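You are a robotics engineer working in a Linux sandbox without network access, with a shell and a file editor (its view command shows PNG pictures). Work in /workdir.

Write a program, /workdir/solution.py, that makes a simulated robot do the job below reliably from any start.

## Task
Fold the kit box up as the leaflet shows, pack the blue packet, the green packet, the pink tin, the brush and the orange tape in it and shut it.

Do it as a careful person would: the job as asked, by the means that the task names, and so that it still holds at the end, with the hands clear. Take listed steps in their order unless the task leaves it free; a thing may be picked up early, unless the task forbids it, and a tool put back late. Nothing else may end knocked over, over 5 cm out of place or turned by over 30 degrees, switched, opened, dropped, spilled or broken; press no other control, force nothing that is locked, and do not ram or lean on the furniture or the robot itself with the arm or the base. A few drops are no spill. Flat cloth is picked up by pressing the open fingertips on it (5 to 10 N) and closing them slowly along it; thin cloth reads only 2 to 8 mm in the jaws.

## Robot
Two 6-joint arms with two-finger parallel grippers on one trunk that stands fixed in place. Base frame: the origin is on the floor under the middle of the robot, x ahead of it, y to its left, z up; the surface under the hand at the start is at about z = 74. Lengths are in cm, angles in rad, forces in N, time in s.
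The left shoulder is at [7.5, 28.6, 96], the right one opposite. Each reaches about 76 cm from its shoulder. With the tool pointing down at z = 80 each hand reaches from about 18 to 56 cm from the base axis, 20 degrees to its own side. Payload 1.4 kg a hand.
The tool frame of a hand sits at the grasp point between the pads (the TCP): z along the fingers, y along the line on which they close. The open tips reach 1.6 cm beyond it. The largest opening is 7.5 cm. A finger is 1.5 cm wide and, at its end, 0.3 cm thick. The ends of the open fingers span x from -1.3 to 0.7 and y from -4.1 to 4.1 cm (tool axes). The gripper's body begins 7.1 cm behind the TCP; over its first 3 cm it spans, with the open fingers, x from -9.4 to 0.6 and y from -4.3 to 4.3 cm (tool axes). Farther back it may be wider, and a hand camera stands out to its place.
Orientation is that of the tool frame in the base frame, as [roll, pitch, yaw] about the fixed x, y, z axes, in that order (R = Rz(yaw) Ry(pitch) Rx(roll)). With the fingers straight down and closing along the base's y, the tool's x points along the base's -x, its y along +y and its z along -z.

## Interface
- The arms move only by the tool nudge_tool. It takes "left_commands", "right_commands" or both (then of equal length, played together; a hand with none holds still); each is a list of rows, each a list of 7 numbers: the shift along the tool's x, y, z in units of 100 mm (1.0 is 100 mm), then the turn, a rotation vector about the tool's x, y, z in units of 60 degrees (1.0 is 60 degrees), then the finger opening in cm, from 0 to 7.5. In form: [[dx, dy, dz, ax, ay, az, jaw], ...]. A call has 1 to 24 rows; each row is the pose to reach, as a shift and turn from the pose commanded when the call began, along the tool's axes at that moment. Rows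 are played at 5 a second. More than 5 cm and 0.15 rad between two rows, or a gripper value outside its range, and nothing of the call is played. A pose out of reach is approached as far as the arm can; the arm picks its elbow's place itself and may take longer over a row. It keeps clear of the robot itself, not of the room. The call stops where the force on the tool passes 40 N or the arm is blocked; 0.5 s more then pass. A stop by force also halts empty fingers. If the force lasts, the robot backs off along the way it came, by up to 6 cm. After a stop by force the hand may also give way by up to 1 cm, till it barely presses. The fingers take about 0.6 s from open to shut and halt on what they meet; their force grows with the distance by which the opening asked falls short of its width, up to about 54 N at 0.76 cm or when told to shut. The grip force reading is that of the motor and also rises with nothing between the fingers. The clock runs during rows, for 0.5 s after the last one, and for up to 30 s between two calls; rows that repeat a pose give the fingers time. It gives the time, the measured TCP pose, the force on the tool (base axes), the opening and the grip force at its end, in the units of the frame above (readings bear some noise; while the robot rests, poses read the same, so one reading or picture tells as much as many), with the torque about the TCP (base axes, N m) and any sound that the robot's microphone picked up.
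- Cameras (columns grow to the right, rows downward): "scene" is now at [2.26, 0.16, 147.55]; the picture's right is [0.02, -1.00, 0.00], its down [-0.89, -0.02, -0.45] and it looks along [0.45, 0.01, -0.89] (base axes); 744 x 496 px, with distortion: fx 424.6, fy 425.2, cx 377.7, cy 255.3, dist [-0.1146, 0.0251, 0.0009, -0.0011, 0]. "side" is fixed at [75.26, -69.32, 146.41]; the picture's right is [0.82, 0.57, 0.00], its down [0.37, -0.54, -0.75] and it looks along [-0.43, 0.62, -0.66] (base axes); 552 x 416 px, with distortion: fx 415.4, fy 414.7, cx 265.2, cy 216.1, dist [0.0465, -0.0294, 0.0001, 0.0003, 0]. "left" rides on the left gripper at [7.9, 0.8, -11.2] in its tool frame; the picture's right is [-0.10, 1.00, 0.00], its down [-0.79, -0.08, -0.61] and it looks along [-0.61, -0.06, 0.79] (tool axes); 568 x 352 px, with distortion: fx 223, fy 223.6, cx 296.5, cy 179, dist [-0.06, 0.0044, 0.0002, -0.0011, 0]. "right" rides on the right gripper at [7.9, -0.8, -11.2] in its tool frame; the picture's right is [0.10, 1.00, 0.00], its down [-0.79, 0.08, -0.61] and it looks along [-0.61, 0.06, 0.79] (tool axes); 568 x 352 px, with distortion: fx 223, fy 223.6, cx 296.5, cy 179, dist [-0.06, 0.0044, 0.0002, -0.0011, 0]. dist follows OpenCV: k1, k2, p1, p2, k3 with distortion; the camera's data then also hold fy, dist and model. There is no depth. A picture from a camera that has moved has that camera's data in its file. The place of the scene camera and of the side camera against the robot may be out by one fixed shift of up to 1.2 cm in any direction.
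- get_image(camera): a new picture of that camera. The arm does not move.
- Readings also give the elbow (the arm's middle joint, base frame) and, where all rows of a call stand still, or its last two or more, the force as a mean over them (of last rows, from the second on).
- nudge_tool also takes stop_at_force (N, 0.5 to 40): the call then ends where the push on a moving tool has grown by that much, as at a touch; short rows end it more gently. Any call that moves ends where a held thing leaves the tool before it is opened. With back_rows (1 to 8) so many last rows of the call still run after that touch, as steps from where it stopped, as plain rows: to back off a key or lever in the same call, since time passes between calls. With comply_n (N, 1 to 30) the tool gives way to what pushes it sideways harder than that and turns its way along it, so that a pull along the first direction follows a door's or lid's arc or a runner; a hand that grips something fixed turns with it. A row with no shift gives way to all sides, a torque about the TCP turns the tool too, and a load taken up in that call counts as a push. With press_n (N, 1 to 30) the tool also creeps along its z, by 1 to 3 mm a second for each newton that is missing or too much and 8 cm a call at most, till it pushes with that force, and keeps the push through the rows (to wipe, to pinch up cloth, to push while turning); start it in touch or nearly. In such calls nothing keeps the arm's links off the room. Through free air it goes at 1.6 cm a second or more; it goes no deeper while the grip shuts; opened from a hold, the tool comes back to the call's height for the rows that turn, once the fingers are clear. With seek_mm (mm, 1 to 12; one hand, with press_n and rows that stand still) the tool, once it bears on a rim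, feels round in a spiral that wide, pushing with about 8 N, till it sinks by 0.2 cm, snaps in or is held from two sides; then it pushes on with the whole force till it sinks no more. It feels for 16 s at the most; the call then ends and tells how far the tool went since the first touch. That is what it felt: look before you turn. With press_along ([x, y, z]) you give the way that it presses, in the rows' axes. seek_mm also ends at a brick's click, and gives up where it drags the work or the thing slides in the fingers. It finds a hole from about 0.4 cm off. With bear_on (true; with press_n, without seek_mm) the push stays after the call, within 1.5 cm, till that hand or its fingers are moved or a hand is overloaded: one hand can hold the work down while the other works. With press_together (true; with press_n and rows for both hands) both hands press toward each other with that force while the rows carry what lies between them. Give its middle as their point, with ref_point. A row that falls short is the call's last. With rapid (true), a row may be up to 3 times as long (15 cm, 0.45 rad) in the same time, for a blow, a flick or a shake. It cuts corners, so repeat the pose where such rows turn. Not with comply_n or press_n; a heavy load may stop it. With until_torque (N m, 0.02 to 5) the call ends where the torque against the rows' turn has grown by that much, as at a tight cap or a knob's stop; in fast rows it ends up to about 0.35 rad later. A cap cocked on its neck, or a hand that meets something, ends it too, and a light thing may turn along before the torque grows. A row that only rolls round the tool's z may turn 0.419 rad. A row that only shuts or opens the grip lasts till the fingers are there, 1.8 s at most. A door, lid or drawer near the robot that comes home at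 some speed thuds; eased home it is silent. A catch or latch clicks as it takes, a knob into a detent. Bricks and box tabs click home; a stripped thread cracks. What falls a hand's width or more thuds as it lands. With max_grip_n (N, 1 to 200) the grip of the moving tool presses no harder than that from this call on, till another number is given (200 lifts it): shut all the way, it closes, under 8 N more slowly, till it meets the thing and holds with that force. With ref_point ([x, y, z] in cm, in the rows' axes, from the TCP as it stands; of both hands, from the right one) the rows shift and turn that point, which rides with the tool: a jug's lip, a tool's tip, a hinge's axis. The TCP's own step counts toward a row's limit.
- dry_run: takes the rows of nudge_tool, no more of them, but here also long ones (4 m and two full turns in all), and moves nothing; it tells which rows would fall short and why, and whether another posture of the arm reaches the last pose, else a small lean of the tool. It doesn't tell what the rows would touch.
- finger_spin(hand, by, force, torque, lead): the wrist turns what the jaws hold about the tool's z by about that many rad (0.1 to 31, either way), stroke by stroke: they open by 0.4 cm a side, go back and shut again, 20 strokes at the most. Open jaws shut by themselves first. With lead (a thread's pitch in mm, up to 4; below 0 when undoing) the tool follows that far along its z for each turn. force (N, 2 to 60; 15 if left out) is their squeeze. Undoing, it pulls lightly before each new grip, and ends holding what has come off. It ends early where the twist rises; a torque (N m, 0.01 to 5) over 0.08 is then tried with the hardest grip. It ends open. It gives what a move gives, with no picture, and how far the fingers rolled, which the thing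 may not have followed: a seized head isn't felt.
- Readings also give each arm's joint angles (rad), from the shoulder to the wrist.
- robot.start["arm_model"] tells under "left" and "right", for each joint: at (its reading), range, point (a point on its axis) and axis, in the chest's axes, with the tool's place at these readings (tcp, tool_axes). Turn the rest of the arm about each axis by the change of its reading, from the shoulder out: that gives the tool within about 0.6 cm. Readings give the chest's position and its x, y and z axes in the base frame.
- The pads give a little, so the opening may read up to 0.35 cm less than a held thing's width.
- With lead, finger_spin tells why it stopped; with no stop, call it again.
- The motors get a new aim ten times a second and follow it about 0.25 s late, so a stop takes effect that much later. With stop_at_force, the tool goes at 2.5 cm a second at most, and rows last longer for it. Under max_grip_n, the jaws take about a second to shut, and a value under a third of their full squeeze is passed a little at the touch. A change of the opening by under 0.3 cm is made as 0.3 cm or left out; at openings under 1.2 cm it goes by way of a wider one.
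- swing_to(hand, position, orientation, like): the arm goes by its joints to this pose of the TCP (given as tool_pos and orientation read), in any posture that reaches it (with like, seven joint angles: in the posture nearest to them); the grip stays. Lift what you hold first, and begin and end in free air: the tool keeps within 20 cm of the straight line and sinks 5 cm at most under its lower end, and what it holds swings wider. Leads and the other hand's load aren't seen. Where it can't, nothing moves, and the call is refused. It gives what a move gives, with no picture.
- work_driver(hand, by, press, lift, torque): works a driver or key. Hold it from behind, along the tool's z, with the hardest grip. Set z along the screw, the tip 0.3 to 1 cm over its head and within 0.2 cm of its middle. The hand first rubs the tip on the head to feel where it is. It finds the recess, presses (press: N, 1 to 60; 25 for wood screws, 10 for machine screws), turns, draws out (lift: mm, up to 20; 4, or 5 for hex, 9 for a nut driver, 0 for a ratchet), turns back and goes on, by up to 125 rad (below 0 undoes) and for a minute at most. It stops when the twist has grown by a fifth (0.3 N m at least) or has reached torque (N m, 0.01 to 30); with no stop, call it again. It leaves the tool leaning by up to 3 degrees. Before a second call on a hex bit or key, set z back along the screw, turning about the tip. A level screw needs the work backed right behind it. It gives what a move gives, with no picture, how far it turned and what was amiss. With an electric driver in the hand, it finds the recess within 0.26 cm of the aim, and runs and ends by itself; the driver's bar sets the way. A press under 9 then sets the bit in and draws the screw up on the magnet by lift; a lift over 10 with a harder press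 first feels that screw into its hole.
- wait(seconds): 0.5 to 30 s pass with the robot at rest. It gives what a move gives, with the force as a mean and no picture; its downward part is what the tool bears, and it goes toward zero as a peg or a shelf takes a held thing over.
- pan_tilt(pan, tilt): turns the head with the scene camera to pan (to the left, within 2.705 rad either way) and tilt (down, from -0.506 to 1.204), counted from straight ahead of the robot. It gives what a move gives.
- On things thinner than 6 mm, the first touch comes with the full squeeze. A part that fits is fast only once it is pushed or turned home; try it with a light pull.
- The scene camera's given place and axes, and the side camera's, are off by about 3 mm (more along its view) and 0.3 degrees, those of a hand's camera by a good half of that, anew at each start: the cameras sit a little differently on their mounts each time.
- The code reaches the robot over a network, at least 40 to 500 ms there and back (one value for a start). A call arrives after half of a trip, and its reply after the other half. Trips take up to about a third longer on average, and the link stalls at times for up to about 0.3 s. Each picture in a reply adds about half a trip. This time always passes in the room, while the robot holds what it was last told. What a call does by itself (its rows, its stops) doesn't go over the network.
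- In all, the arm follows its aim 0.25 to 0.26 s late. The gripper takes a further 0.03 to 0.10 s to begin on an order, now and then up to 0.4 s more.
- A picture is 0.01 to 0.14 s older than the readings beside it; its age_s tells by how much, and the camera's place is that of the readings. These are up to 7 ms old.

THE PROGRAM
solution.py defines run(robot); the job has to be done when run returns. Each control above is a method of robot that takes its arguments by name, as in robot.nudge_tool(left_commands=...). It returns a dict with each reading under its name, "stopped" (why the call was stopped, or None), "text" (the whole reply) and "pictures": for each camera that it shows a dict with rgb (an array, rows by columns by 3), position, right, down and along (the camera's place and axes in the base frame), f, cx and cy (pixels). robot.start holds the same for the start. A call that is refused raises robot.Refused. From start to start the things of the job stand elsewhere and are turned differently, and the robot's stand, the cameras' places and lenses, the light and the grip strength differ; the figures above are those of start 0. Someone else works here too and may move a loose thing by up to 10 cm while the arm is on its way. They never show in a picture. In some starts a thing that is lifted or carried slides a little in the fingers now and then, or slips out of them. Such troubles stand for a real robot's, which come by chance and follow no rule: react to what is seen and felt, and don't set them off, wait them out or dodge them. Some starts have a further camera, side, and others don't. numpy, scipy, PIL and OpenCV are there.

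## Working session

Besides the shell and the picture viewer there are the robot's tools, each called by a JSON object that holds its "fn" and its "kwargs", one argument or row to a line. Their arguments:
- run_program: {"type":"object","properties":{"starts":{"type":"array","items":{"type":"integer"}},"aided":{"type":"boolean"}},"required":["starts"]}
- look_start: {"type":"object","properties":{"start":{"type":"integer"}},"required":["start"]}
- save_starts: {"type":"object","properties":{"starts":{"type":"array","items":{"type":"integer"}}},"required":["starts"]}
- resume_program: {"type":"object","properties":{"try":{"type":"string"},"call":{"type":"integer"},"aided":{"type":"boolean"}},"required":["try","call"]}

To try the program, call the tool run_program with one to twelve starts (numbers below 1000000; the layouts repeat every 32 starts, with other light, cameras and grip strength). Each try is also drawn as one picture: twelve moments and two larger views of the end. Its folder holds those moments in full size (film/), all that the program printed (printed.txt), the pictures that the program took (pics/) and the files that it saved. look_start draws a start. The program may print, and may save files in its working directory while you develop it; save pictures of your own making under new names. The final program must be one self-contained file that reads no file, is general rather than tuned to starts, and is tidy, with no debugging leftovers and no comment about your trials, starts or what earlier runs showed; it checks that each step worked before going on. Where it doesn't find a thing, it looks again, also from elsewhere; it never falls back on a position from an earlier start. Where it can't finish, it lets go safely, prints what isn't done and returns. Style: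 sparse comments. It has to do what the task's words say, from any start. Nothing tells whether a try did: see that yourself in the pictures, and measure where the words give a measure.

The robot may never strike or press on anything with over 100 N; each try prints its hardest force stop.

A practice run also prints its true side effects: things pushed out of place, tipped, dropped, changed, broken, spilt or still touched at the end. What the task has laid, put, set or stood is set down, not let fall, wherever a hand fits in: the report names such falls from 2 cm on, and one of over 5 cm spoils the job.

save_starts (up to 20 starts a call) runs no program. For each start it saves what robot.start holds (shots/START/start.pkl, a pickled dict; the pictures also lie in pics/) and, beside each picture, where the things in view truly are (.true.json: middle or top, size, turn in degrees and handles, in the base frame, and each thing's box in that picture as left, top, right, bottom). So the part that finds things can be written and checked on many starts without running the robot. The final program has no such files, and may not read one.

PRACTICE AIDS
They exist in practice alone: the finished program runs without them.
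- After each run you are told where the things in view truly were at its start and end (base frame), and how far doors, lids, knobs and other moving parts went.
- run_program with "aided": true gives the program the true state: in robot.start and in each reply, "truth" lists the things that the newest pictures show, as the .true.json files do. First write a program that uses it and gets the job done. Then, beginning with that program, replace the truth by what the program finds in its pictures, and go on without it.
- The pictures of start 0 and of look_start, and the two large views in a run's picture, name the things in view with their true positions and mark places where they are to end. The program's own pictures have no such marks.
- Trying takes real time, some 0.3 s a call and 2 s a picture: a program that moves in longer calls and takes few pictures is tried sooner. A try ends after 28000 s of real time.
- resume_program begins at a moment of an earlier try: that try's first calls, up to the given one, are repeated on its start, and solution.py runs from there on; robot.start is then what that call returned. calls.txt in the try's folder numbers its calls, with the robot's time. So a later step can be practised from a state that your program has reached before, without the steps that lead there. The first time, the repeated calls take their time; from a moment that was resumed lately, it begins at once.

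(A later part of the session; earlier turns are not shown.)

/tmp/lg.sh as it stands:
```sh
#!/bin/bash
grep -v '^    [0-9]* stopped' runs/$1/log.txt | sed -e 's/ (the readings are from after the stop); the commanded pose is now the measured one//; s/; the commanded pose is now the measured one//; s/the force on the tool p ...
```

```bash
cd /workdir; cat src/h_fold.py
```

```text
# ---------------------------------------------------------------- folding

SIDES, WINGS, EARS = ['side+', 'side-'], ['wing+', 'wing-'], ['back ear+', 'back ear-', 'front ear+', 'front ear-']


class Folder(Eyes):
    """Folds the blank up into an open box."""

    def plan(self, stroke, skip=(), others=None, hands=HANDS, paired=False):
        return self.choose(stroke.moved(*placement(self.box.pose)), self.obstacles(skip), others, hands, paired and others is not None)

    def approach(self, make, skip=(), plan=None, others=None, hands=HANDS):
        """Go to a stroke's first waypoint and look from there; gives its waypoints as the box then lies."""
        for attempt in range(3):
            plan = plan or self.plan(make(), skip, others, hands)
            if plan.margin < -.6:
                raise Cramped('no posture for the stroke')
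            self.begin(plan)
            before = self.box.rims(), self.box.pose.copy()
            self.look(plan.hand)
            if norm(self.box.world(self.box.rims()) - self.box.world(*before)).max() < 1.5:
                return plan, self.again(plan, make())
            plan = None
        raise Trouble('the box keeps moving')

    def again(self, plan, stroke):
        return stroke.moved(*placement(self.box.pose)).keys(plan.index)

    def ease(self, strokes, poses):
        """For each pose of the box: the margin that the best alternative of the hardest stroke has."""
        R, t = spin(EZ, poses[:, 2])[:, None, None], np.c_[poses[:, :2], np.full(len(poses), TABLE)][:, None, None]
        worst = np.full(len(poses), 9.)
        for s in strokes:
            tip, tool, force, best = turned(R, s.tip) + t, R @ s.R, turned(R, s.force), np.full(len(poses), -9.)
            jaw = np.broadcast_to(s.jaw, tip.shape[:-1])
            for side in {1, -1} - {-np.sign(s.end[0] * np.cos(self.box.pose[2]))}:
                q, spare, forearm = posture(side, tip, tool)
                *aim, twist = strained(tip, tool, force)
                margin = np.minimum.reduce([spare - 1, posture(side, *aim)[1] - 1, (.24 - twist) * 40]).min(2)
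                margin = np.minimum(margin, np.minimum(2 * floor_gap(tip, tool, jaw).min(2) + 1, (1.3 - abs(np.diff(q, axis=2)).max((2, 3))) * 6))
                margin = np.minimum(margin, self.room.footing(tip, tool, jaw, force))
                k = margin > -3
                balls = covering(tip[k], tool[k], jaw[k], forearm[k])
                margin[k] = np.minimum(margin[k], np.minimum(2 * plate_gap(balls) - .8, self.room.gap(balls)).min(1, initial=9))
                best = np.maximum(best, margin.max(1))
            worst = np.minimum(worst, best)
        return worst

    def contents(self):
        return [name for name, pose in self.room.items.items() if (abs(self.box.local(pose * vec(1, 1, 0))[:2]) < (10, 9)).all()]

    def precarious(self):
        """Whether the box is about to go over the table's edge, or to push an item over it."""
        room, box, contents = self.room, self.box, self.contents()
        safe = contents + [name for name, pose in room.items.items() if pose[0] > room.near + 6]
        return min(room.poise(box.world(box.rims()), box.pose, contents), room.berth(box, box.pose, safe)) < -1.5

    def handles(self):
        return [n for n in ('side+', 'side-', 'front') if self.box.angle[n] > 55 and (n != 'front' or self.clicked)]

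    def suit(self, *strokes):
        """Slide the box to where the strokes can be played, unless they can where it is."""
        for attempt in range(3):
            cramped, self.cramped = self.cramped, False
            here = -9. if cramped else self.ease(strokes, self.box.pose[None])[0]
            if here > .6 - .3 * attempt:
                return
            steps = np.array(grid(np.arange(-12, 13, 2), np.arange(-9, 10, 3), np.arange(-24, 25, 8) * DEG if self.handles() else [0])).T
            poses, rims, contents = self.box.pose + steps, self.box.rims(), self.contents()
            poise, room = np.array([(self.room.poise(points, pose, contents), self.room.fit(points))
                                    for pose in poses for points in [self.box.world(rims, pose)]]).T
            berth, way = [self.room.berth(self.box, poses - back * steps, contents) for back in (0, .33, .67)], norm(steps * vec(1, 1, 20))
            room, passing = np.minimum(room, berth[0]), np.min(berth, 0)
            allowed = (poise >= 0) & (room >= min(0., room[way.argmin()])) & (passing >= min(0., passing[way.argmin()]) - .5) | (way == 0)
            keep, room = np.argsort(way + 1e3 * ~allowed)[:min(260, allowed.sum())], np.minimum(room, poise + 1)
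            ease = self.ease(strokes, poses[keep])
            astray = np.hypot(poses[keep, 1] + 2 * np.cos(poses[keep, 2]), 20 * wrap(poses[keep, 2], np.pi))
            cost = np.exp(1.5 - ease) + way[keep] / 16 + astray / 20 + .5 * np.exp(-room[keep])
            i = (cost * np.where(way[keep] < 3, 1 + 99 * cramped, 1 + cramped * self.random.random(len(keep)))).argmin()
            if ease[i] < here + .3:
                return
            self.release()
            self.slide(poses[keep[i]])

    def slide(self, goal):
        R1, t1 = placement(goal)

        def stroke():
            R0, t0 = placement(self.box.pose)
            if self.handles():
                tip, R, rock = (np.concatenate(a) for a in zip(*[handle_keys(self.box, n) for n in self.handles()]))
                jaw, shut, cost, press, drag = 4., 0., abs(rock) / 30, 0 * EZ, 0 * EZ
            else:
                tools = leanings(20, 20, 8)
                u, v, j = grid((-4, 0, 4), (2, 7), range(len(tools)))
                tip, R = np.c_[u, v, 0 * u + CARD], tools[j.astype(int)]
                jaw = shut = 6.
                cost, press = 30 * abs(R[:, 2, 1]) + abs(u) / 4 + abs(v - 7) / 5, -6 * EZ
                drag = 3.3 * R0.T @ unit(t1 - t0 + 1e-6)
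            end, Q = (tip @ R1.T + t1 - t0) @ R0, R0.T @ R1 @ R
            return Stroke([key(tip + 6 * EZ, R, jaw), key(tip, R, jaw), key(tip, R, shut, press + drag), key(end, Q, shut, press + drag),
                           key(end, Q, shut, press), key(end, Q, jaw), key(end + 6 * EZ, Q, jaw)], cost)

        plan, keys = self.approach(stroke, skip=['side+', 'side-', 'front ear+', 'front ear-'] + family('front') if self.handles() else NAMES)
        self.move(plan.arm, keys[:2])
        if self.handles() and self.grip(plan.arm, 0, 14, hold=4) < .08:
            raise Trouble('missed the wall')
        self.move(plan.arm, keys[2:3], step=1.5)
        bias = self.settle(plan.arm, keys[3], np.zeros(3), vec(3, 3, 0))
        self.move(plan.arm, [key(keys[4][0] + bias / 3, *keys[4][1:])] + keys[5:], step=1.5)
        old, riding = Box(self.box.pose), {name: self.room.items.pop(name) for name in self.contents()}
        self.box.pose = np.array(goal)
        self.look(plan.hand, 4)
        for name, pose in riding.items():
            self.room.items.setdefault(name, vec(*self.box.world(old.local(pose * vec(1, 1, 0)))[:2], pose[2] + self.box.pose[2] - old.pose[2]))
        self.log('slide', plan, old.pose, goal)

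    def pinch(self, name):
        self.release()
        plan, keys = self.approach(lambda: pinch_stroke(self.box, name), family(name))
        arm, out, before = plan.arm, placement(self.box.pose)[0] @ PANELS[name].out, free_edge(self.box, name)[1]
        self.move(arm, keys[:2])
        self.move(arm, keys[2:6], step=1., max_grip_n=21)
        self.grip(arm, keys[6][2], 21, hold=3)
        self.move(arm, keys[6:], step=.4)
        (tip, R), jaw = arm.planned(), min(7.5, arm.width + 2.2)
        self.grip(arm, min(7.5, arm.width + .8), hold=1)
        self.move(arm, [key(tip + .3 * out, R, arm.jaw, -3 * EZ), key(tip + .9 * out + .5 * EZ, R, jaw)])
        self.move(arm, [key(tip + 2.5 * EZ + out, R, 7.5), key(keys[0][0] + EZ, keys[0][1], 7.5)])
        bent = 'top' if name == 'inner' else name
        self.expect(name, self.box.angle[name] + 1, 4)
        self.expect(bent, self.box.angle[bent] + 11, 9)
        self.look(plan.hand)
        self.log('pinch', plan, name, plan.stroke.top)
        if free_edge(self.box, name)[1] < before + 4:
            self.failures.append(plan)

    def capture(self, arm, keys):
        self.move(arm, keys[:2], step=1.5)
        rise = self.touch(arm, *keys[2][:3]) if keys[2][3].any() else 0.
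        self.move(arm, [key(tip + rise * EZ, *rest) for tip, *rest in keys[3:5]], step=.5)
        self.log('rise', None, rise, arm.pose()[0] - arm.planned()[0], arm.felt())
        self.grip(arm, 0)
        self.move(arm, keys[5:6], step=1.)
        if arm.width < .08:
            raise Trouble('the panel is not between the fingers')

    def roll(self, name, plan):
        plan, keys = self.approach(lambda: roll_stroke(self.box, name), family(name), plan)
        self.capture(plan.arm, keys)
        self.move(plan.arm, keys[6:9], step=1.5)
        self.move(plan.arm, keys[9:])
        self.expect(name, max(self.box.angle[name], sprung(plan.stroke.top[0])))
        self.look(plan.hand)
        self.log('roll', plan, name, plan.stroke.top)

    def flatten(self, name, deep):
        self.suit(flatten_stroke(self.box, name, True))
        plan, keys = self.held(lambda: flatten_stroke(self.box, name, deep=deep), family(name), 16, PANELS[name].crease * EY)
        self.move(plan.arm, keys[:2])
        self.move(plan.arm, keys[2:9], step=1.)
        self.move(plan.arm, keys[9:])
        for each in family(name):
            self.expect(each, *((89, 5) if each == name else (-20, 20)))
        self.look(plan.hand)
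        self.log('flatten', plan, name)

    def recover(self):
        for attempt in range(3):
            for arm in sorted(self.arms.values(), key=lambda arm: arm.jaw + arm.width, reverse=True):
                self.withdraw(arm)
            try:
                return self.review()
            except self.troubles as trouble:
                print(f'standing back: {trouble}')

    def attempt(self, what, step, names=()):
        """Take a step; if it goes wrong, let go and look again. The named creases are then in doubt, a single one till the next stroke."""
        try:
            step()
            self.unsure = set()
        except self.troubles as trouble:
            print(f'{what}: {trouble}')
            self.failures += [self.last] * bool(self.last)
            self.doubt.update(dict.fromkeys(names, WIDE))
            self.unsure = set(names) if len(names) == 1 else set()
            self.recover()
            self.cramped = isinstance(trouble, Cramped)
            self.log('review', None)

    def persist(self, what, done, step, tries, names=()):
        """Repeat a step until it shows as done."""
        self.failures, patience = [], 3
        for again in range(tries):
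            if done():
                break
            if len(self.failures) >= patience:
                self.cramped, patience = True, patience + 3
            self.cramped |= self.precarious()
            self.attempt(what, step, names)
        self.unsure = set()
        if not done():
            raise Trouble(what + ' is not done')

    def fold(self, name, enough=56):
        def step():
            self.suit(*folding_strokes(self.box, name))
            plan = self.plan(roll_stroke(self.box, name), family(name)) if self.box.angle[name] > 6 else None
            if plan and plan.margin > -.3 and (plan.stroke.risk[0] < 3 or self.box.angle[name] > 30):
                self.roll(name, plan)
            else:
                self.pinch(name)
        self.persist('folding the ' + name, lambda: self.box.angle[name] > enough, step, 20, [name])

    def partners(self, make, skip, hold, around=(), paired=False):
        """The plans for a stroke and for holding the box with the other hand meanwhile."""
        pairs = []
        for hand in HANDS:
            work = self.plan(make(), skip, hands=[hand])
            if work.margin > -.6:
                pairs.append((work, self.plan(hold(), around, work.balls(), [OTHER[hand]], paired)))
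                if pairs[-1][1].margin < 1:
                    work = self.plan(make(), skip, pairs[-1][1].balls(), [hand], paired)
                    pairs.append((work, self.plan(hold(), around, work.balls(), [OTHER[hand]], paired)))
        pairs = [p for p in pairs if min(p[0].margin, p[1].margin) > -.6]
        if not pairs:
            raise Cramped('no postures for both hands')
        return min(pairs, key=lambda p: p[0].score + p[1].score)

    def bring(self, plan, make):
        """Like approach, but the other hand stays where it is."""
        if plan.margin < -.6:
            raise Cramped('no posture for the stroke')
        self.last = plan
        self.travel(plan.arm, plan.keys[0])
        self.look(plan.hand)
        return plan, self.again(plan, make())

    def held(self, make, skip, press, near):
        """Press the box down with one hand and bring the other to the start of a stroke."""
        def hold():
            return hold_stroke(self.box, press, near)
        work, holder = self.partners(make, skip, hold)
        if holder.arm.force[2] > 1 - press or arm_gap(work.balls(), holder.arm.balls()).min() < 3:
            self.release()
            holder, keys = self.approach(hold, (), holder, work.balls(), [holder.hand])
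            self.move(holder.arm, keys)
        return self.bring(work, make)

    def release(self):
        for arm in self.arms.values():
            if arm.force[2] < -1 and arm.jaw == 0 and arm.planned()[0][2] < TABLE + 4:
                tip, R = arm.planned()
                if arm.width > .08:
                    self.move(arm, [key(tip, R)])
                    self.grip(arm, 3.)
                self.move(arm, [key(tip, R, arm.jaw), key(vec(*tip[:2], TABLE + 7.5), R, arm.jaw)])

    def fold_ear(self, name, enough=79, tries=6):
        def step():
            if self.cramped or self.ease([ear_stroke(self.box, name, True)], self.box.pose[None])[0] < 0:
                self.suit(ear_stroke(self.box, name, True))
            plan, keys = self.held(lambda: ear_stroke(self.box, name), family(PANELS[name].parent), 9, -1.2 * PANELS[name].crease[1] * EY)
            self.move(plan.arm, keys[:2])
            if self.grip(plan.arm, 0) < .08:
                raise Trouble('missed the ear')
            self.move(plan.arm, keys[2:7])
            self.move(plan.arm, keys[7:])
            self.expect(name, max(self.box.angle[name], sprung(plan.stroke.top[0])))
            self.look(plan.hand)
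            self.log('ear', plan, name, plan.stroke.top)
        self.persist('folding the ' + name, lambda: self.box.angle[name] > enough, step, tries, [name])

    def raise_front(self):
        plan, keys = self.held(lambda: raise_stroke(self.box), family('front'), 18, 8 * EY)
        self.capture(plan.arm, keys)
        self.move(plan.arm, keys[6:11], step=1., hold=15)
        self.move(plan.arm, keys[11:14], step=1.5)
        self.move(plan.arm, keys[14:])
        for name, angle, doubt in (('front', 46, 5), ('top', 43, 4), ('inner', 13, 5)):
            self.expect(name, angle, doubt)
        self.look(plan.hand)
        self.log('raise', plan)

    def tuck(self):
        plan, keys = self.held(lambda: tuck_stroke(self.box), family('front') + EARS[2:], 16, 8 * EY)
        arm = plan.arm
        self.move(arm, keys[:2])
        self.move(arm, keys[2:8], step=1.5, hold=2, may_slip=3)
        self.move(arm, keys[8:13], step=1., hold=6, may_slip=3, max_grip_n=200)
        self.log('tuck', plan, self.box.local(arm.pose()[0]), arm.width, arm.squeeze)
        self.seat(arm, keys[12][1], *keys[13][:2])
        self.move(arm, [key(*arm.pose(), arm.jaw)], may_slip=4)
        self.grip(arm, 2.7 if self.clicked else 7.5, may_slip=4)
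        self.move(arm, [key(keys[14][0] + (0 if self.clicked else 2) * EZ, keys[14][1], arm.jaw)])
        for name, latched, loose in (('front', 90, 50), ('top', 88, 42), ('inner', 92, 55)):
            self.expect(name, *((latched, 3) if self.clicked else (loose, 15)))
        self.look(plan.hand)
        self.log('tucked', plan, self.clicked)

    def seat(self, arm, upright, foot, heeled):
        """Rock the squeezed wall till its tabs slide over the floor; then bear on it with the gripper's body and work the jaws."""
        u, heel, tip = placement(self.box.pose)[0][:, 0], heeled @ vec(-8.5, 0, -8), arm.pose()[0]
        for rocking in range(7):
            if 1 < arm.width < 4 and not self.clicked:
                self.move(arm, [key(tip, upright, 0, up * EZ, moment * u) for moment, up in ((110, 3), (-90, -5), (0, 0))], step=.5, may_slip=4)
                self.log('rock', None, arm.width)
        if self.clicked or not .5 < arm.width < 1.3:
            return
        self.grip(arm, 1.4, may_slip=4)
        tip = vec(*arm.pose()[0][:2], foot[2] + 1)
        self.move(arm, [key(tip, upright, 1.4), key(tip, heeled, 1.4)], step=1., may_slip=4)
        for force, jaw in [(3, 1.4), (4, 0), (24, 0)] + [(27, 1.3), (24, .5)] * 3 + [(27, 1.5), (8, 0), (25, 0), (28, 1.2)] * 2:
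            clicked, tip = self.clicked, vec(*arm.pose()[0][:2], foot[2])
            self.move(arm, [key(tip, heeled, jaw, -force * EZ, .8 * force * cross(EZ, heel))], step=1., hold=4, may_slip=4)
            self.log('stroke', None, force, jaw, arm.width, self.box.local(arm.pose()[0]), np.arcsin(arm.pose()[1][2, 0]) / DEG, self.robot.reply[arm.name + '_contact_force'][2])
            if self.clicked and (clicked or jaw > 1):
                return

    def press_home(self):
        """The tabs hold by friction, and each grip on the wall eases them out a little."""
        self.release()
        plan, keys = self.approach(home_stroke, NAMES)
        self.settle(plan.arm, keys[1], np.zeros(3), vec(.8, .8, .5))
        for again in range(3):
            self.move(plan.arm, keys[2:4], step=1., hold=4)
        self.move(plan.arm, keys[4:])
        self.log('stroke', None, 'home', plan.margin)

    def fold_front(self):
        def step():
            self.suit(tuck_stroke(self.box), *[raise_stroke(self.box, True)] * int(self.box.angle['front'] < 30))
            if self.box.angle['front'] > 30:
                return self.tuck()
            if free_edge(self.box, 'inner')[1] < 10:
                return self.pinch('inner')
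            self.raise_front()
        self.persist('rolling the front wall over', lambda: self.clicked, step, 14, family('front'))
        for name in family('front') + SIDES + EARS[2:]:
            self.expect(name, 90., FIXED)
        self.attempt('pressing the tabs home', self.press_home)

    def crease(self, name):
        """Stand a panel up and press its crease, so that it stays upright."""
        depths = [1.15, 1.3, 1.7, 1.15, 2., 1.5, 2.2]

        def step():
            self.fold(name)
            self.flatten(name, depths.pop(0))
            self.pressed.add(name)
        self.persist('creasing the ' + name, lambda: name in self.pressed and self.box.angle[name] > 82, step, len(depths), family(name))

    def easiest(self, names):
        return sorted(names, key=lambda name: -self.ease(folding_strokes(self.box, name), self.box.pose[None])[0])

    def fold_sides(self):
        for name in self.easiest(SIDES):
            self.fold(name)
        for name in SIDES:
            self.crease(name)

    def fold_ears(self):
        """The inner wall's edge is lifted first, while the ears are not yet in the hand's way."""
        def step():
            self.suit(pinch_stroke(self.box, 'inner', True))
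            self.pinch('inner')
        self.persist('lifting the inner wall', lambda: free_edge(self.box, 'inner')[1] > 12, step, 9)
        self.attempt('making room for the ears', lambda: self.suit(*[ear_stroke(self.box, name, True) for name in EARS]))
        for name in EARS:
            self.fold_ear(name)
            self.square_up(name, 83)

    def square_up(self, name, enough):
        """A back ear that stands out would keep the back wall from rising."""
        if 'back' in name:
            self.attempt('squaring up an ear', lambda: self.fold_ear(name, enough, 3))

    def fold_lid(self):
        for name in self.easiest(WINGS):
            self.fold(name)
        self.fold('flap', 48)
        for name in WINGS:
            self.crease(name)
            self.expect(name, 91., FIXED)
        for name in EARS[:2]:
            self.square_up(name, 77)
            self.expect(name, 88., FIXED)
        self.attempt('letting go of the box', self.release)
```

```bash
cd /workdir; /tmp/lg.sh 134_start93 150 | head -70; ls runs/134_start93 | head -20
```

```text
42 55s cal None [35 106 -62 55.2] [76.3 -4.3 11.5] {'blue ': 0.4, 'green': 0.9, 'pink ': 0.7, 'orang': 0.5, 'brush': 0.5} | [52 -10 15.] [0.1 0.4 0.7]
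checkpoint cal call 43
55 70s slide r m0.4 [52.6 -9.9 0.3] [54.4 -7 0.3] | [54 -8 15.] [0.3 0.6 1 ] 
69 101s pinch l m0.5 side- [26.] | [54 -8 15.] [0.1 0.4 0.9] s- 7/8
82 126s pinch l m0.5 side- [26.] | [55 -9 18.] [0.1 0.4 0.2] s- 12/13
95 148s slide r m3.4 [55.2 -8.6 0.3] [55 -5.7 0.3] | [55 -7 17.] [0.2 0.6 0.4] 
 rise -0.15 [0.1 -0.1 0.1] [-0.3 0.2 0.1]
113 181s roll l m2.2 side- [120.] | [56 -7 18.] [0.1 0.5 1.1] s- 60/60
125 205s slide r m5.4 [55.6 -6.7 0.3] [45.6 -3.7 0.7] | [46 -4 41.] [0.1 0.4 0.1] 
139 240s pinch l m0.3 side+ [42.] | [46 -4 41.] [-0 0.4 0.3] s+ 17/16
 rise -0.76 [-0.3 0 -0.1] [0.3 0.3 1 ]
156 267s roll l m1.5 side+ [151.] | [47 -3 44.] [0.1 0.4 0.1] s+ 75/75
169 294s flatten l m2.5 side+ | [47 -3 44.] [0 0.5 0.2] s+ 84/85 fe+ -31/-38 be+ -31/-32
creasing the side-: the right arm stopped in row 16 (right hand): 40 N
191 336s review None | [49 1 52.] [0.1 0.5 0.5] fe+ -31/-32 s- 65/65
creasing the side-: the right arm stopped in row 17 (right hand): 40 N
211 375s review None | [51 4 54.] [0 0.5 0.3] 
creasing the side-: the right arm stopped in row 15 (right hand): 40 N
233 417s review None | [52 8 49.] [-0 0.4 0.2] s- 79/69
245 442s flatten l m2.0 side- | [54 8 42.] [-0.1 0.3 0.6] fe+ -32/-20 s- 70/71 fe- -10/-12
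253 454s flatten l m2.0 side- | [56 8 37.] [-0 0.4 0 ] fe+ -32/-14
261 466s flatten l m2.1 side- | [57 8 31.] [-0.1 0.4 0.5] sh0.80 fe+ -32/-8
269 479s flatten l m2.1 side- | [58 8 28.] [-0.1 0.4 -0.1] sh0.77 fe+ -32/-5
Traceback (most recent call last):
 File "solution.py", line 2393, in run
 try: f()
 ~^^
 File "solution.py", line 1933, in fold_sides
 self.crease(name)
 ~~~~~~~~~~~^^^^^^
 File "solution.py", line 1924, in crease
 self.persist('creasing the ' + name, lambda: name in self.pressed and self.box.angle[name] > 82, step, len(depths), family(name))
 ~~~~~~~~~~~~^^^^^^^^^^^^^^^^^^^^^^^^^^^^^^^^^^^^^^^^^^^^^^^^^^^^^^^^^^^^^^^^^^^^^^^^^^^^^^^^^^^^^^^^^^^^^^^^^^^^^^^^^^^^^^^^^^^^^
 File "solution.py", line 1776, in persist
 raise Trouble(what + ' is not done')
<run_path>.Trouble: creasing the side- is not done

cpu 40
calls.txt
film
film.png
forces.txt
log.txt
look0005.pkl
look0008.pkl
look0011.pkl
look0014.pkl
look0017.pkl
look0020.pkl
look0023.pkl
look0027.pkl
look0030.pkl
look0033.pkl
look0036.pkl
look0039.pkl
look0042.pkl
look0046.pkl
look0055.pkl
```

```bash
cd /workdir; sed -n 1,175p src/g_strokes.py
```

```text
# ---------------------------------------------------------------- strokes, in the box frame

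CREASE = 35.                                             # N cm that a long crease resists with
SPAN = {'side': 7., 'wing': 3.5, 'flap': 5., 'inne': 2.4}


def free_edge(box, name):
    """The middle of a panel's free edge, and the panel's slope against the table in degrees."""
    panel, (R, t) = PANELS[name], panel_frames(box.angle)[name]
    out = R @ panel.out
    return R @ (panel.crease + panel.length * panel.out) + t, wrap(np.arctan2(out[2], out @ panel.out) / DEG - 130, 360) + 130


def heading(slope):
    return along(np.cos(slope * DEG), EY) + along(np.sin(slope * DEG), EZ)


def rolled(panel, roll, rock, flip):
    """The tool with its pads along a crease: rolled about it from upright, and rocked in the pads' plane."""
    return spin(panel.axis, roll * DEG) @ spin(panel.out, rock * DEG) @ frame(-EZ, along(flip, panel.axis))


def stations(name, coarse):
    span = SPAN[name[:4]]
    return np.linspace(-span, span, 3 if coarse else 5), (1, -1), np.arange(-36, 37, 12 if coarse else 6)


def pinch_stroke(box, name, coarse=False):
    """One fingertip presses down and slides into the crease, so the other clamps the edge and takes it up as the hand rolls."""
    panel, (edge, slope) = PANELS[name], free_edge(box, name)
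    t, flip, rock, top = grid(*stations(name, coarse), [32] if coarse else (26, 32, 37, 42))
    span = (panel.length + .7 * (name == 'inner')) * np.cos(slope * DEG)
    crease = vec(*edge[:2], CARD) - span * panel.out + along(t, panel.axis)

    def at(roll, jaw, behind, press=0., moment=0., pull=0., lift=0.):
        R, press, wide = rolled(panel, roll, rock, flip), along(press + 0 * t, EZ), max(jaw, span + .3)
        corner = turned(R, along(.65 * np.clip(-8 * R[:, 2, 0], -1, 1), EX) + along(flip * (wide / 2 + .1), EY))
        return key(crease - behind * panel.out - corner + lift * EZ, R, jaw, -press - along(pull, panel.out), moment * panel.axis - cross(corner, press + along(np.minimum(pull, 0), panel.out)))

    jaw, snug = min(7.5, span + (1.8 if name == 'inner' else 1.5)), span + .45
    keys = [at(-3, jaw, jaw - span - .7, lift=lift) for lift in (6, 1, 0)]
    keys += [at(-3, jaw, jaw - span - .7, 12, -1.3 * jaw), at(-3, snug, .3, 12, -1.3 * span), at(-3, snug, .3, 28, -3 * span, 3)]
    ask, half = span - (1.3 if slope < 7 or name == 'inner' else 2.2), 7 + top / 2
    for roll, press, moment, pull in ((2, 28, 10, 4), (7, 28, 25, 3), (14, 27, 40, 0),
                                      (half, 30 - .2 * half, 40, -.18 * half), (top, 30 - .2 * top, 45, -.18 * top)):
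        keys.append(at(roll, ask, .3, press, moment, pull))
    return Stroke(keys, abs(t) / 100 + abs(rock) / 25 + (42 - top) / 14, top=top)


def capture_keys(box, name, t, flip, rock, lean):
    """Waypoints that bring a raised panel between the pads; and how deep it then lies."""
    panel, (edge, slope) = PANELS[name], free_edge(box, name)
    R, tilt = rolled(panel, -lean, rock, flip), spin(panel.axis, -lean * DEG)
    corner = .65 * abs(np.sin(rock * DEG))
    low = float(edge[2] < 2.4)
    depth = np.minimum(3., (edge[2] - .9 * (1 - low) - .3 * np.sin(lean * DEG)) / np.cos(lean * DEG) - corner)
    skew_angle = np.clip(90 - lean - slope, -20, 65)
    jaw = np.minimum(7.5, (depth + corner) * np.tan(abs(skew_angle) * DEG) + 2.4)
    outer = edge + along(t, panel.axis) - along(depth, tilt @ EZ)

    def at(opening, gap, back=0., up=0., down=0.):
        return key(outer + gap * panel.out - along(opening / 2, tilt @ panel.out) + along(back, tilt @ EZ) + up * EZ, R, opening, -down * EZ)

    keys = [at(jaw, 1.1, depth + 2.5), at(jaw, 1.1, .8 * low, .7 * low), at(jaw, 1.1, down=3 * low)]
    return keys + [at(jaw, -.2, up=.35 * low), at(jaw - 1.8, -.2, up=.15 * low)], depth, skew_angle


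def capture_cost(depth, skew_angle, rock):
    return np.exp((skew_angle - 46) / 6) + np.exp((1.1 - depth) * 2.5) + abs(rock) / 60


def roll_stroke(box, name, coarse=False):
    """Take a panel by its faces and roll it far over, so that it springs back to about upright."""
    panel, slope = PANELS[name], free_edge(box, name)[1]
    leans = np.minimum(coarse[:1] if coarse else (0, 8, 16, 24, 32, 40), max(0., 88 - slope))
    t, flip, rock, lean, top = grid(*stations(name, coarse), leans, (28,) if name == 'flap' else coarse[1:] if coarse else (30, 40, 48, 55, 61))
    keys, depth, skew_angle = capture_keys(box, name, t, flip, rock, lean)

    def at(roll, lift, load=1., jaw=0., back=0.):
        out = spin(panel.axis, roll * DEG) @ EZ
        offset = along(panel.length - depth + back, out) + lift * EZ
        force = -3 * load * EZ
        return key(panel.crease + along(t, panel.axis) + offset, rolled(panel, roll, rock, flip), jaw, force,
                   load * CREASE * panel.axis - cross(offset, force))

    keys += [at(-lean, .6, .8), at(top / 3 - lean / 2, .6), at(top * .7, .4), at(top, 0), at(top / 2, .2, .5),
             at(0 * top, .2, 0), at(0 * top, .2, 0, 3.), at(0 * top, 0, 0, 3., depth + 1.5)]
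    risk = capture_cost(depth, skew_angle, rock)
    return Stroke(keys, risk + (top.max() - top) / 4, risk=risk, top=top + 90)


def flatten_stroke(box, name, coarse=False, deep=1.15):
    """The back of the shut fingers bears on an upright panel's edge and lays it flat onto its parent."""
    panel, start = PANELS[name], box.angle[name]
    t, flip, rock = grid(*stations(name, coarse))

    def at(angle, down, inward, gap=0., lift=0.):
        Q = rotv(panel.axis * angle * DEG)
        if angle < 110:
            tip = Q @ (panel.length * panel.out - CARD / 2 * EZ) + (.3 + deep / 3) * panel.out - deep * EZ
        else:
            tip = Q @ ((panel.length - deep) * panel.out - CARD / 2 * EZ) + .3 * panel.out
        tip = panel.crease + tip + along(t, panel.axis) + along(lift + .5 * abs(np.sin(rock * DEG)), EZ) + gap * panel.out
        return key(tip, rolled(panel, 0, rock, flip), 0., -down * EZ - inward * panel.out)

    most = min(25., (86 if 'side' in name else 46) / (panel.length - deep))
    keys = [at(start, 0, 0, 1, 5), at(start, 0, 0, 1), at(start, 0, 0), at(95, .3, 1.2), at(115, 1.2, 2.5), at(135, 4, 3.5),
            at(147, .65 * most, 4), at(160, most, 3), at(175, most, 2), at(150, 5, 1.5), at(115, 1, 1), at(88, 0, 0), at(88, 0, 0, .5, 5)]
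    return Stroke(keys[::2] if coarse else keys, cost=abs(t) / 100 + abs(rock) / 30)


def folding_strokes(box, name):
    """Coarse versions of what it takes to stand a panel up."""
    def at(angle):
        later = Box(box.pose)
        later.angle = {**box.angle, name: max(angle, box.angle[name])}
        return later
    first = [pinch_stroke(box, name, True), roll_stroke(at(24), name, (20, 30))] if box.angle[name] < 45 else []
    return first + [roll_stroke(at(50), name, (16, 36))]


def ear_stroke(box, name, coarse=False):
    """Take an ear of an upright side from above and turn it in."""
    panel, start = PANELS[name], box.angle[name]
    outward = np.sign(panel.crease[0]) * EX
    reach, flip, rock, end = grid((3.9, 4.5), (1, -1), (-14, -7, 0, 7, 14), [162 if start > -10 else 100] if coarse else (65, 100, 130, 150, 162, 170))

    def at(angle, side=88., jaw=0., lift=0.):
        R, t = panel_frames({**box.angle, panel.parent: side})[panel.parent]
        Q = R @ spin(panel.axis, (angle + 0 * reach) * DEG)
        tip = R @ panel.crease + t + turned(Q, along(reach, panel.out)) + (lift + .5) * EZ
        return key(tip, Q @ spin(EZ, rock * DEG) @ frame(-outward, along(flip, panel.out)), jaw)

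    side = (box.angle[panel.parent] + 88) / 2
    keys = [at(start, side, 4., 5.), at(start, side, 4.)] + [at(start + (end - start) * k / 4) for k in range(5)]
    rest = np.maximum(sprung(end), start)
    keys += [at((end + rest) / 2), at(rest, 94), at(rest, 92, 2.5), at(rest, 92, 2.5, 5.)]
    # With its sloping edge toward the crease, the finger comes up against the side early.
    top = end - (flip > 0) * (end > 140) * (3 + 12 * (4.5 - reach) + np.maximum(30 * keys[2][1][:, 2, 0], 0))
    stroke = Stroke(keys, abs(rock) / 30 + (170 - top) / 8 + 4.5 - reach + 30 * (sprung(top) < start + 1), panel.out[1], top=top)
    return stroke.only(top > top.max() - 4) if coarse else stroke


def hold_stroke(box, press, near):
    """Press the shut fingers on a panel that lies flat."""
    frames = panel_frames(box.angle)
    spots = [(u, v, CARD) for name, vs in (('front', [-12]), ('base', [-5, 0, 3, 5.5]), ('back', [11.7]), ('lid', [17, 22]))
             for v in vs for u in (-5, 0, 5) if frames[name][0][2, 2] > .995]
    spots, R = np.array(spots), leanings(30, 15, 12)
    i, j = (a.astype(int) for a in grid(range(len(spots)), range(len(R))))
    tip, R = spots[i], R[j]
    keys = [key(tip + 7 * EZ, R), key(tip + EZ, R), key(tip, R, 0, -press * EZ)]
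    return Stroke(keys, cost=norm(tip - near) / 10 + 4 * (1 + R[:, 2, 2]) + (abs(tip[:, 1]) > 9) * press / 8)


def wall_point(front, slope, reach):
    """A point on the inner wall's outer face, given the front wall's and the inner wall's slopes."""
    hinge = PANELS['front'].crease + 5.05 * heading(180 - front) + .7 * heading(180 - (front + slope) / 2)
    return hinge + reach * heading(180 - slope) - CARD / 2 * heading(90 - slope)


def raise_stroke(box, coarse=False):
    """Roll the inner wall up, pushing it toward the box so that its own crease bends; then stand the front wall up by it."""
    panel, lying = PANELS['front'], box.angle['front']
    leans = np.minimum((38,) if coarse else (30, 38, 45), 95 - free_edge(box, 'inner')[1])
    t, flip, rock, lean = grid(*stations('inner', coarse), leans)
    keys, depth, skew_angle = capture_keys(box, 'inner', t, flip, rock, lean)

    def at(front, slope, force=0 * EZ, moment=0., jaw=0., reach=5.62 - depth):
        offset = along(reach, heading(180 - slope))
        tip = panel.crease + 5.05 * heading(180 - front) + offset + along(t, panel.axis)
        return key(tip, rolled(panel, slope - 90 + 0 * t, rock, flip), jaw, force, moment * CREASE * panel.axis - cross(offset, force))

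    push = vec(0, 8.5, -2.5)
```

```bash
cd /workdir; sed -n 156,270p runs/134_start93/calls.txt | cut -c1-150 | head -120; ls runs/134_start93/pics | tr '\n' ' '
```

```text
156 266.9 s get_image
157 272.0 s nudge_tool
158 276.2 s nudge_tool
159 276.3 s get_image
160 276.5 s get_image
161 279.7 s nudge_tool
162 284.5 s nudge_tool
163 284.6 s get_image
164 284.8 s get_image
165 286.8 s nudge_tool
166 290.6 s nudge_tool
167 293.8 s nudge_tool
168 293.9 s get_image
169 294.0 s get_image
170 299.1 s nudge_tool
171 303.1 s nudge_tool
172 304.9 s nudge_tool
173 305.0 s get_image
174 305.2 s get_image
175 308.5 s nudge_tool
176 311.9 s nudge_tool
177 312.0 s get_image
178 312.1 s get_image
179 314.2 s nudge_tool
180 317.9 s nudge_tool
181 318.9 s nudge_tool
182 320.3 s nudge_tool
183 322.5 s nudge_tool
184 323.3 s swing_to
185 324.3 s nudge_tool
186 325.7 s nudge_tool
187 327.9 s nudge_tool
188 328.7 s swing_to
189 332.1 s nudge_tool
190 336.3 s nudge_tool
191 336.4 s get_image
192 342.7 s nudge_tool
193 342.7 s get_image
194 342.9 s get_image
195 346.0 s nudge_tool
196 349.6 s nudge_tool
197 349.7 s get_image
198 349.9 s get_image
199 352.1 s nudge_tool
200 356.0 s nudge_tool
201 357.0 s nudge_tool
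202 358.3 s nudge_tool
203 360.5 s nudge_tool
204 361.4 s swing_to
205 362.3 s nudge_tool
206 363.7 s nudge_tool
207 365.9 s nudge_tool
208 366.7 s swing_to
209 370.6 s nudge_tool
210 374.6 s nudge_tool
211 374.7 s get_image
212 380.1 s nudge_tool
213 380.2 s get_image
214 380.3 s get_image
215 383.7 s nudge_tool
216 389.1 s nudge_tool
217 390.7 s nudge_tool
218 390.8 s get_image
219 390.9 s get_image
220 393.1 s nudge_tool
221 396.5 s nudge_tool
222 397.5 s nudge_tool
223 398.9 s nudge_tool
224 401.1 s nudge_tool
225 401.9 s swing_to
226 402.9 s nudge_tool
227 404.2 s nudge_tool
228 406.4 s nudge_tool
229 407.2 s swing_to
230 412.7 s nudge_tool
231 414.3 s nudge_tool
232 417.1 s nudge_tool
233 417.2 s get_image
234 424.4 s nudge_tool
235 424.4 s get_image
236 424.6 s get_image
237 427.9 s nudge_tool
238 432.5 s nudge_tool
239 432.6 s get_image
240 432.8 s get_image
241 434.9 s nudge_tool
242 438.7 s nudge_tool
243 441.9 s nudge_tool
244 441.9 s get_image
245 442.1 s get_image
246 444.5 s nudge_tool
247 444.6 s get_image
248 444.7 s get_image
249 446.8 s nudge_tool
250 451.0 s nudge_tool
251 454.4 s nudge_tool
252 454.5 s get_image
253 454.7 s get_image
254 456.9 s nudge_tool
255 457.0 s get_image
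256 457.1 s get_image
257 459.3 s nudge_tool
258 463.3 s nudge_tool
259 466.4 s nudge_tool
260 466.5 s get_image
261 466.7 s get_image
262 468.9 s nudge_tool
263 468.9 s get_image
264 469.1 s get_image
265 471.3 s nudge_tool
266 475.3 s nudge_tool
267 478.7 s nudge_tool
268 478.7 s get_image
269 478.9 s get_image
270 480.4 s nudge_tool
000_left.json 000_left.png 000_right.json 000_right.png 000_scene.json 000_scene.png 000_side.json 000_side.png 005_scene.json 005_scene.png 006_scene.json 006_scene.png 008_scene.json 008_scene.png 009_left.json 009_left.png 011_scene.json 011_scene.png 012_left.json 012_left.png 014_scene.json 014_scene.png 015_left.json 015_left.png 017_scene.json 017_scene.png 018_left.json 018_left.png 020_scene.json 020_scene.png 021_left.json 021_left.png 023_scene.json 023_scene.png 024_left.json 024_left.png 028_scene.json 028_scene.png 029_right.json 029_right.png 031_scene.json 031_scene.png 032_right.json 032_right.png 034_scene.json 034_scene.png 035_right.json 035_right.png 037_scene.json 037_scene.png 038_right.json 038_right.png 040_scene.json 040_scene.png 041_right.json 041_right.png 043_scene.json 043_scene.png 044_right.json 044_right.png 047_scene.json 047_scene.png 048_right.json 048_right.png 058_scene.json 058_scene.png 059_right.json 059_right.png 064_scene.json 064_scene.png 065_left.json 065_left.png 077_scene.json 077_scene.png 078_left.json 078_left.png 080_scene.json 080_scene.png 081_left.json 081_left.png 092_scene.json 092_scene.png 093_left.json 093_left.png 097_scene.json 097_scene.png 098_right.json 098_right.png 107_scene.json 107_scene.png 108_right.json 108_right.png 113_scene.json 113_scene.png 114_left.json 114_left.png 128_scene.json 128_scene.png 129_left.json 129_left.png 133_scene.json 133_scene.png 134_right.json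 134_right.png 142_scene.json 142_scene.png 143_right.json 143_right.png 146_scene.json 146_scene.png 147_left.json 147_left.png 158_scene.json 158_scene.png 159_left.json 159_left.png 161_scene.json 161_scene.png 162_left.json 162_left.png 176_scene.json 176_scene.png 177_left.json 177_left.png 180_scene.json 180_scene.png 181_right.json 181_right.png 184_scene.json 184_scene.png 185_left.json 185_left.png 189_scene.json 189_scene.png 190_left.json 190_left.png 194_scene.json 194_scene.png 195_left.json 195_left.png 198_scene.json 198_scene.png 199_right.json 199_right.png 213_scene.json 213_scene.png 215_scene.json 215_scene.png 216_left.json 216_left.png 219_scene.json 219_scene.png 220_right.json 220_right.png 234_scene.json 234_scene.png 236_scene.json 236_scene.png 237_left.json 237_left.png 241_scene.json 241_scene.png 242_right.json 242_right.png 257_scene.json 257_scene.png 259_scene.json 259_scene.png 260_right.json 260_right.png 263_scene.json 263_scene.png 264_left.json 264_left.png 268_scene.json 268_scene.png 269_left.json 269_left.png 271_scene.json 271_scene.png 272_left.json 272_left.png 276_scene.json 276_scene.png 277_left.json 277_left.png 279_scene.json 279_scene.png 280_left.json 280_left.png 284_scene.json 284_scene.png 285_left.json 285_left.png 287_scene.json 287_scene.png 288_left.json 288_left.png 292_scene.json 292_scene.png 293_left.json 293_left.png 
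```

```bash
cd /workdir; cat src/e_rig.py
```

```text
# ---------------------------------------------------------------- moving

def badness(margins):
    return np.exp(-margins.clip(-20)).sum(1) + 25 * (margins.min(1) < 0)


class Plan:
    """The alternative of a stroke that a hand is to play."""

    def __init__(self, arm, stroke, i, score, margin):
        self.arm, self.hand, self.stroke = arm, arm.name, stroke.only([i])
        self.keys, self.index, self.score, self.margin = stroke.keys(i), stroke.index[i], score, margin

    def balls(self):
        return self.stroke.balls(self.arm.side)[0]


class Rig:
    """Both arms: playing waypoints, choosing among strokes and travelling clear of things."""

    def __init__(self, robot):
        self.robot, self.troubles = robot, (Trouble, robot.Refused, np.linalg.LinAlgError)
        self.arms = {hand: Arm(hand, robot.start) for hand in HANDS}
        self.room, self.box = Room(), None
        self.random = np.random.default_rng(0)
        self.clicked, self.last, self.failures, self.cramped = False, None, [], False

    def note(self, reply):
        for arm in self.arms.values():
            arm.read(reply)
        self.clicked |= 'click' in reply['text']
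        return reply

    def play(self, arm, aims, jaws, hold=1, may_slip=0, **options):
        rows = []
        for aim, last, jaw in zip(aims, [arm.cmd] + aims, jaws):
            (p0, R0), (p1, R1) = arm.fk(last)[:2], arm.fk(aim)[:2]
            n = int(max(norm(p1 - p0) / 4.5, norm(logr(R0.T @ R1)) / .135)) + 1
            rows += [(last + (aim - last) * i / n, float(np.clip(jaw, 0, 7.5))) for i in range(1, n + 1)]
        rows += rows[-1:] * hold
        for i in range(0, len(rows), 24):
            (p0, R0), commands = arm.aim, []
            for arm.cmd, arm.jaw in rows[i:i + 24]:
                p, R = arm.aim = arm.fk(arm.cmd)[:2]
                commands.append([*(R0.T @ (p - p0) / 10), *(logr(R0.T @ R) / (60 * DEG)), arm.jaw])
            reply = self.note(self.robot.nudge_tool(**{arm.name + '_commands': commands}, **options))
            slip = re.search(r'row (\d+).*left the tool', reply['stopped'] or '')
            if slip and may_slip:
                other, rest = self.arms[OTHER[arm.name]], rows[min(i + int(slip[1]), len(rows) - 1):]
                holding = other.cmd
                for each in self.arms.values():
                    each.cmd, each.aim = each.q, each.fk(each.q)[:2]
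                self.play(other, [holding], [other.jaw], 0, may_slip - 1)
                return self.play(arm, *map(list, zip(*rest)), 0, may_slip - 1, **options)
            if reply['stopped']:
                for each in self.arms.values():
                    each.lose_track(each.q)
                raise Trouble(f"the {arm.name} arm {reply['stopped']}")
            short = re.search(r'out of reach[^:]*: row (\d+)', reply['text'])
            if short:
                arm.lose_track(rows[i + int(short[1]) - 1][0])
                raise Trouble(f'the {arm.name} arm fell short')

    def move(self, arm, keys, step=2., **options):
        """Go through waypoints in straight lines."""
        theta, (p0, R0), push0, jaw0 = arm.way, arm.planned(), arm.force, arm.jaw
        track, jaws = [], []
        for p, R, jaw, force, moment in keys:
            push, turn = np.r_[force, moment], logr(R0.T @ R)
            n = int(max(norm(p - p0) / step, norm(turn) / min(.11, step * .06), norm(force - push0[:3]) / 4)) + 1
            for t in np.arange(1, n + 1) / n:
                Rt = R0 @ rotv(turn * t)
                theta = arm.ik(p0 + (p - p0) * t - Rt @ TIP, Rt, theta)[0]
                track.append((theta, push0 + (push - push0) * t))
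                jaws.append(jaw0 + (jaw - jaw0) * t if jaw > 0 else 0.)
            p0, R0, push0, jaw0 = p, R, push, jaw
        self.play(arm, arm.commands(track), jaws, **options)

    def settle(self, arm, waypoint, bias, limit):
        """Go to a waypoint against an unknown load; gives how far beyond it the arm had to aim."""
        for again in range(4):
            self.move(arm, [key(waypoint[0] + bias, *waypoint[1:])], step=1.)
            better = np.clip(bias + waypoint[0] - arm.pose()[0], -limit, limit)
            if norm(better - bias) < .25:
                break
            bias = better
        return bias

    def touch(self, arm, tip, R, jaw):
        """Feel for the table and lift just clear of it; gives how much higher than expected it was met."""
        for level in (.4, 0, -.4, -.8, -1.2):
            self.move(arm, [key(tip + level * EZ, R, jaw)], step=.25)
            met = arm.pose()[0]
            if met[2] > tip[2] + level + .3 or arm.felt()[2] < -7:
                break
        self.move(arm, [key(met + .35 * EZ, R, jaw)])
        return met[2] - tip[2]

    def grip(self, arm, jaw, force=200, hold=2, may_slip=0):
        self.play(arm, [arm.cmd], [jaw], hold, may_slip, max_grip_n=force)
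        return arm.width

    def obstacles(self, skip=()):
        points = [self.box.world(self.box.raised(skip))] if self.box else []
        return np.vstack(points + [self.room.loose(skip)])

    def shunned(self, hand, stroke):
        """What it costs each alternative to resemble one that has failed."""
        return sum(4 * np.exp(-norm(stroke.tip[:, 0] - f.keys[0][0]) / 4 - norm(norm(stroke.R[:, 0] - f.keys[0][1])) / .4)
                   for f in self.failures if f.hand == hand)

    def choose(self, stroke, points=None, others=None, hands=HANDS, paired=False):
        """The best alternative of a stroke, by its margins to the arm's limits and to things."""
        best = None
        for hand in hands:
            arm, s = self.arms[hand], stroke
            tip, R, twist = strained(s.tip, s.R, s.force)
            q, spare = posture(arm.side, s.tip, s.R)[:2]
            jump = abs(np.diff(q, axis=1)).max((1, 2), initial=0)
            M = np.c_[np.minimum(spare, posture(arm.side, tip, R)[1]).min(1) - 1, (.22 - twist.max(1)) * 40, (1.3 - jump) * 6,
                      2 * floor_gap(s.tip, s.R, s.jaw).min(1), self.room.footing(s.tip, s.R, s.jaw, s.force)]
            cost = s.cost + self.shunned(hand, s)
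            rank = badness(M) + cost
            order = np.argsort(rank)
            for first in range(0, len(order), 250):
                keep = order[first:first + 250]
                if best and rank[keep[0]] > min(best.score, 30):
                    break
                part = s.only(keep)
                balls = part.balls(arm.side)
                planned = balls[:, :s.tip.shape[1]]
                margins = [M[keep], 2 * plate_gap(balls).min(1) - .4, self.room.gap(planned).min(1),
                           planned[..., len(BALLS):, 2].min((1, 2)) - TABLE - 5]
                if points is not None:
                    margins.append(2 * hand_gap(part.tip, part.R, part.jaw, points).min(1))
                if paired:
                    margins.append(np.min([arm_gap(balls[:, k], other) for k, other in enumerate(others[:s.tip.shape[1]])], 0) - 2.5)
                elif others is not None:
                    margins.append(arm_gap(balls, others).min(1) - 3)
                margins = np.column_stack(margins)
                score = badness(margins) + cost[keep]
                i = score.argmin()
                if best is None or score[i] < best.score:
                    best = Plan(arm, part, i, score[i], margins[i].min())
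        return best

    def clearances(self, arm, q, jaw, points, carried):
        tip, R = tip_pose(arm.side, q)
        forearm = posture(arm.side, tip, R)[2]
        balls = covering(tip, R, jaw, forearm)
        low = np.minimum(floor_gap(tip, R, jaw), tip[..., 2] - abs(R[..., 2, 1]) * jaw / 2 - TABLE)
        gaps = [plate_gap(balls) + 1, self.room.gap(balls), arm_gap(balls, self.arms[OTHER[arm.name]].balls()) - 2,
                low - 1 - carried, hand_gap(tip - carried * EZ, R, jaw, points), hand_gap(tip, R, jaw, points),
                np.maximum(norm(forearm[..., :2] - vec(2, 0)) - 12, 10 - forearm[..., 0]).min(-1)]
        return np.stack(gaps, -1)

    def travel(self, arm, goal, carried=0., speed=.13):
        """Go by the joints to a waypoint, round whatever is in the way."""
        if abs(arm.q - arm.cmd).max() > .08:
            self.regain(arm)
        tip, R, jaw = goal[:3]
        start, end = arm.way, arm.ik(tip - R @ TIP, R, posture(arm.side, tip, R)[0])[0]
        wide, points = max(jaw, arm.width), self.obstacles()
        ends = self.clearances(arm, np.array([start, end]), wide, points, carried)

        def samples(route):
            legs = [np.linspace(a, b, int(abs(b - a).max() / speed) + 2)[1:] for a, b in zip(route, route[1:])]
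            return np.vstack(legs)

        def lifted(q, by):
            return q - by * vec(0, 1, 0, -.5, 0, 0)

        best = None
        for attempt in range(120):
            if attempt < 4:
                by = .12 * attempt
                route = [start, lifted(start, by), lifted(end, by), end] if by else [start, end]
            else:
                noise = self.random.normal(size=(2, 6)) * vec(.2, .2, .2, .3, .3, .3) * min(2., attempt / 30)
                share = self.random.uniform(0, .4, 2)
                vias = np.array([start + (end - start) * share[0], end + (start - end) * share[1]])
                route = [start, *np.clip(lifted(vias, self.random.uniform(0, .45)) + noise, LOW + .1, HIGH - .1), end]
            q = samples(route)
            need = np.minimum.reduce([np.full((len(q), 1), 2.) + 0 * ends[0]] +
                                     [e - .2 + 3 * abs(q - at).max(1)[:, None] for e, at in zip(ends, (start, end))])
            slack = (self.clearances(arm, q, wide, points, carried) - need).min()
            if best is None or slack > best[0]:
                best = slack, q
            if slack > 0:
                break
        if best[0] < -1.2:
            raise Cramped(f'no free way for the {arm.name} arm')
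        self.play(arm, arm.commands([(q, np.zeros(6)) for q in best[1]]), [jaw] * len(best[1]))

    def park(self, arm, others=None):
        """Draw an arm back, clear of where the other one is and is going."""
        turn, reach = grid((-10, 5, 20, 35, 50), (21, 26))
        out = along(np.cos(turn * DEG), EX) + along(arm.side * np.sin(turn * DEG), EY)
        stroke = Stroke([key(vec(6, 30 * arm.side, 97) + along(reach, out), frame(.2 * out - EZ, -out), arm.jaw)],
                        cost=abs(turn - 35) / 50 + reach / 100)
        there = self.arms[OTHER[arm.name]].balls()
        plan = self.choose(stroke, others=there if others is None else np.vstack([there, others]), hands=[arm.name])
        if norm(arm.planned()[0] - plan.keys[0][0]) > 1:
            self.travel(arm, plan.keys[0])

    def begin(self, plan):
        self.park(self.arms[OTHER[plan.hand]], plan.balls())
        self.last = plan
        self.travel(plan.arm, plan.keys[0])

    def regain(self, arm):
        """Command the pose where the arm is, so that the commanded pose is known again."""
        q, (p, R) = arm.q.copy(), arm.fk(arm.q)[:2]
        self.note(self.robot.swing_to(hand=arm.name, position=list(p), like=list(np.insert(q, 2, 0)),
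                                      orientation=list(Rotation.from_matrix(R).as_euler('xyz'))))
        arm.lose_track(q)
        arm.lost = False

    def withdraw(self, arm):
        """Let go, back away from the work and take up the thread after a stop."""
        for attempt in range(3):
            try:
                tip, R = arm.pose()
                jaw = 7.5 if arm.width > .5 else 3.
                if tip[2] < TABLE + 20 and attempt < 2:
                    self.move(arm, [key(tip, R, arm.jaw)])
                    self.grip(arm, jaw)
                    back, up, inward = grid((0, 2, 4.5), (0, 3, 6), (0, 3, 6))
                    away = tip - along(back, R[:, 2])
                    end = away + along(up, EZ) + along(inward, unit((vec(6, 30 * arm.side, 0) - tip) * vec(1, 1, 0)))
                    stroke = Stroke([key(away, R, jaw), key(end, R, jaw)], cost=9 - back - .7 * up + .2 * inward)
                    self.move(arm, self.choose(stroke, others=self.arms[OTHER[arm.name]].balls(), hands=[arm.name]).keys)
                if arm.lost:
                    self.regain(arm)
                return
            except self.troubles:
                continue
```

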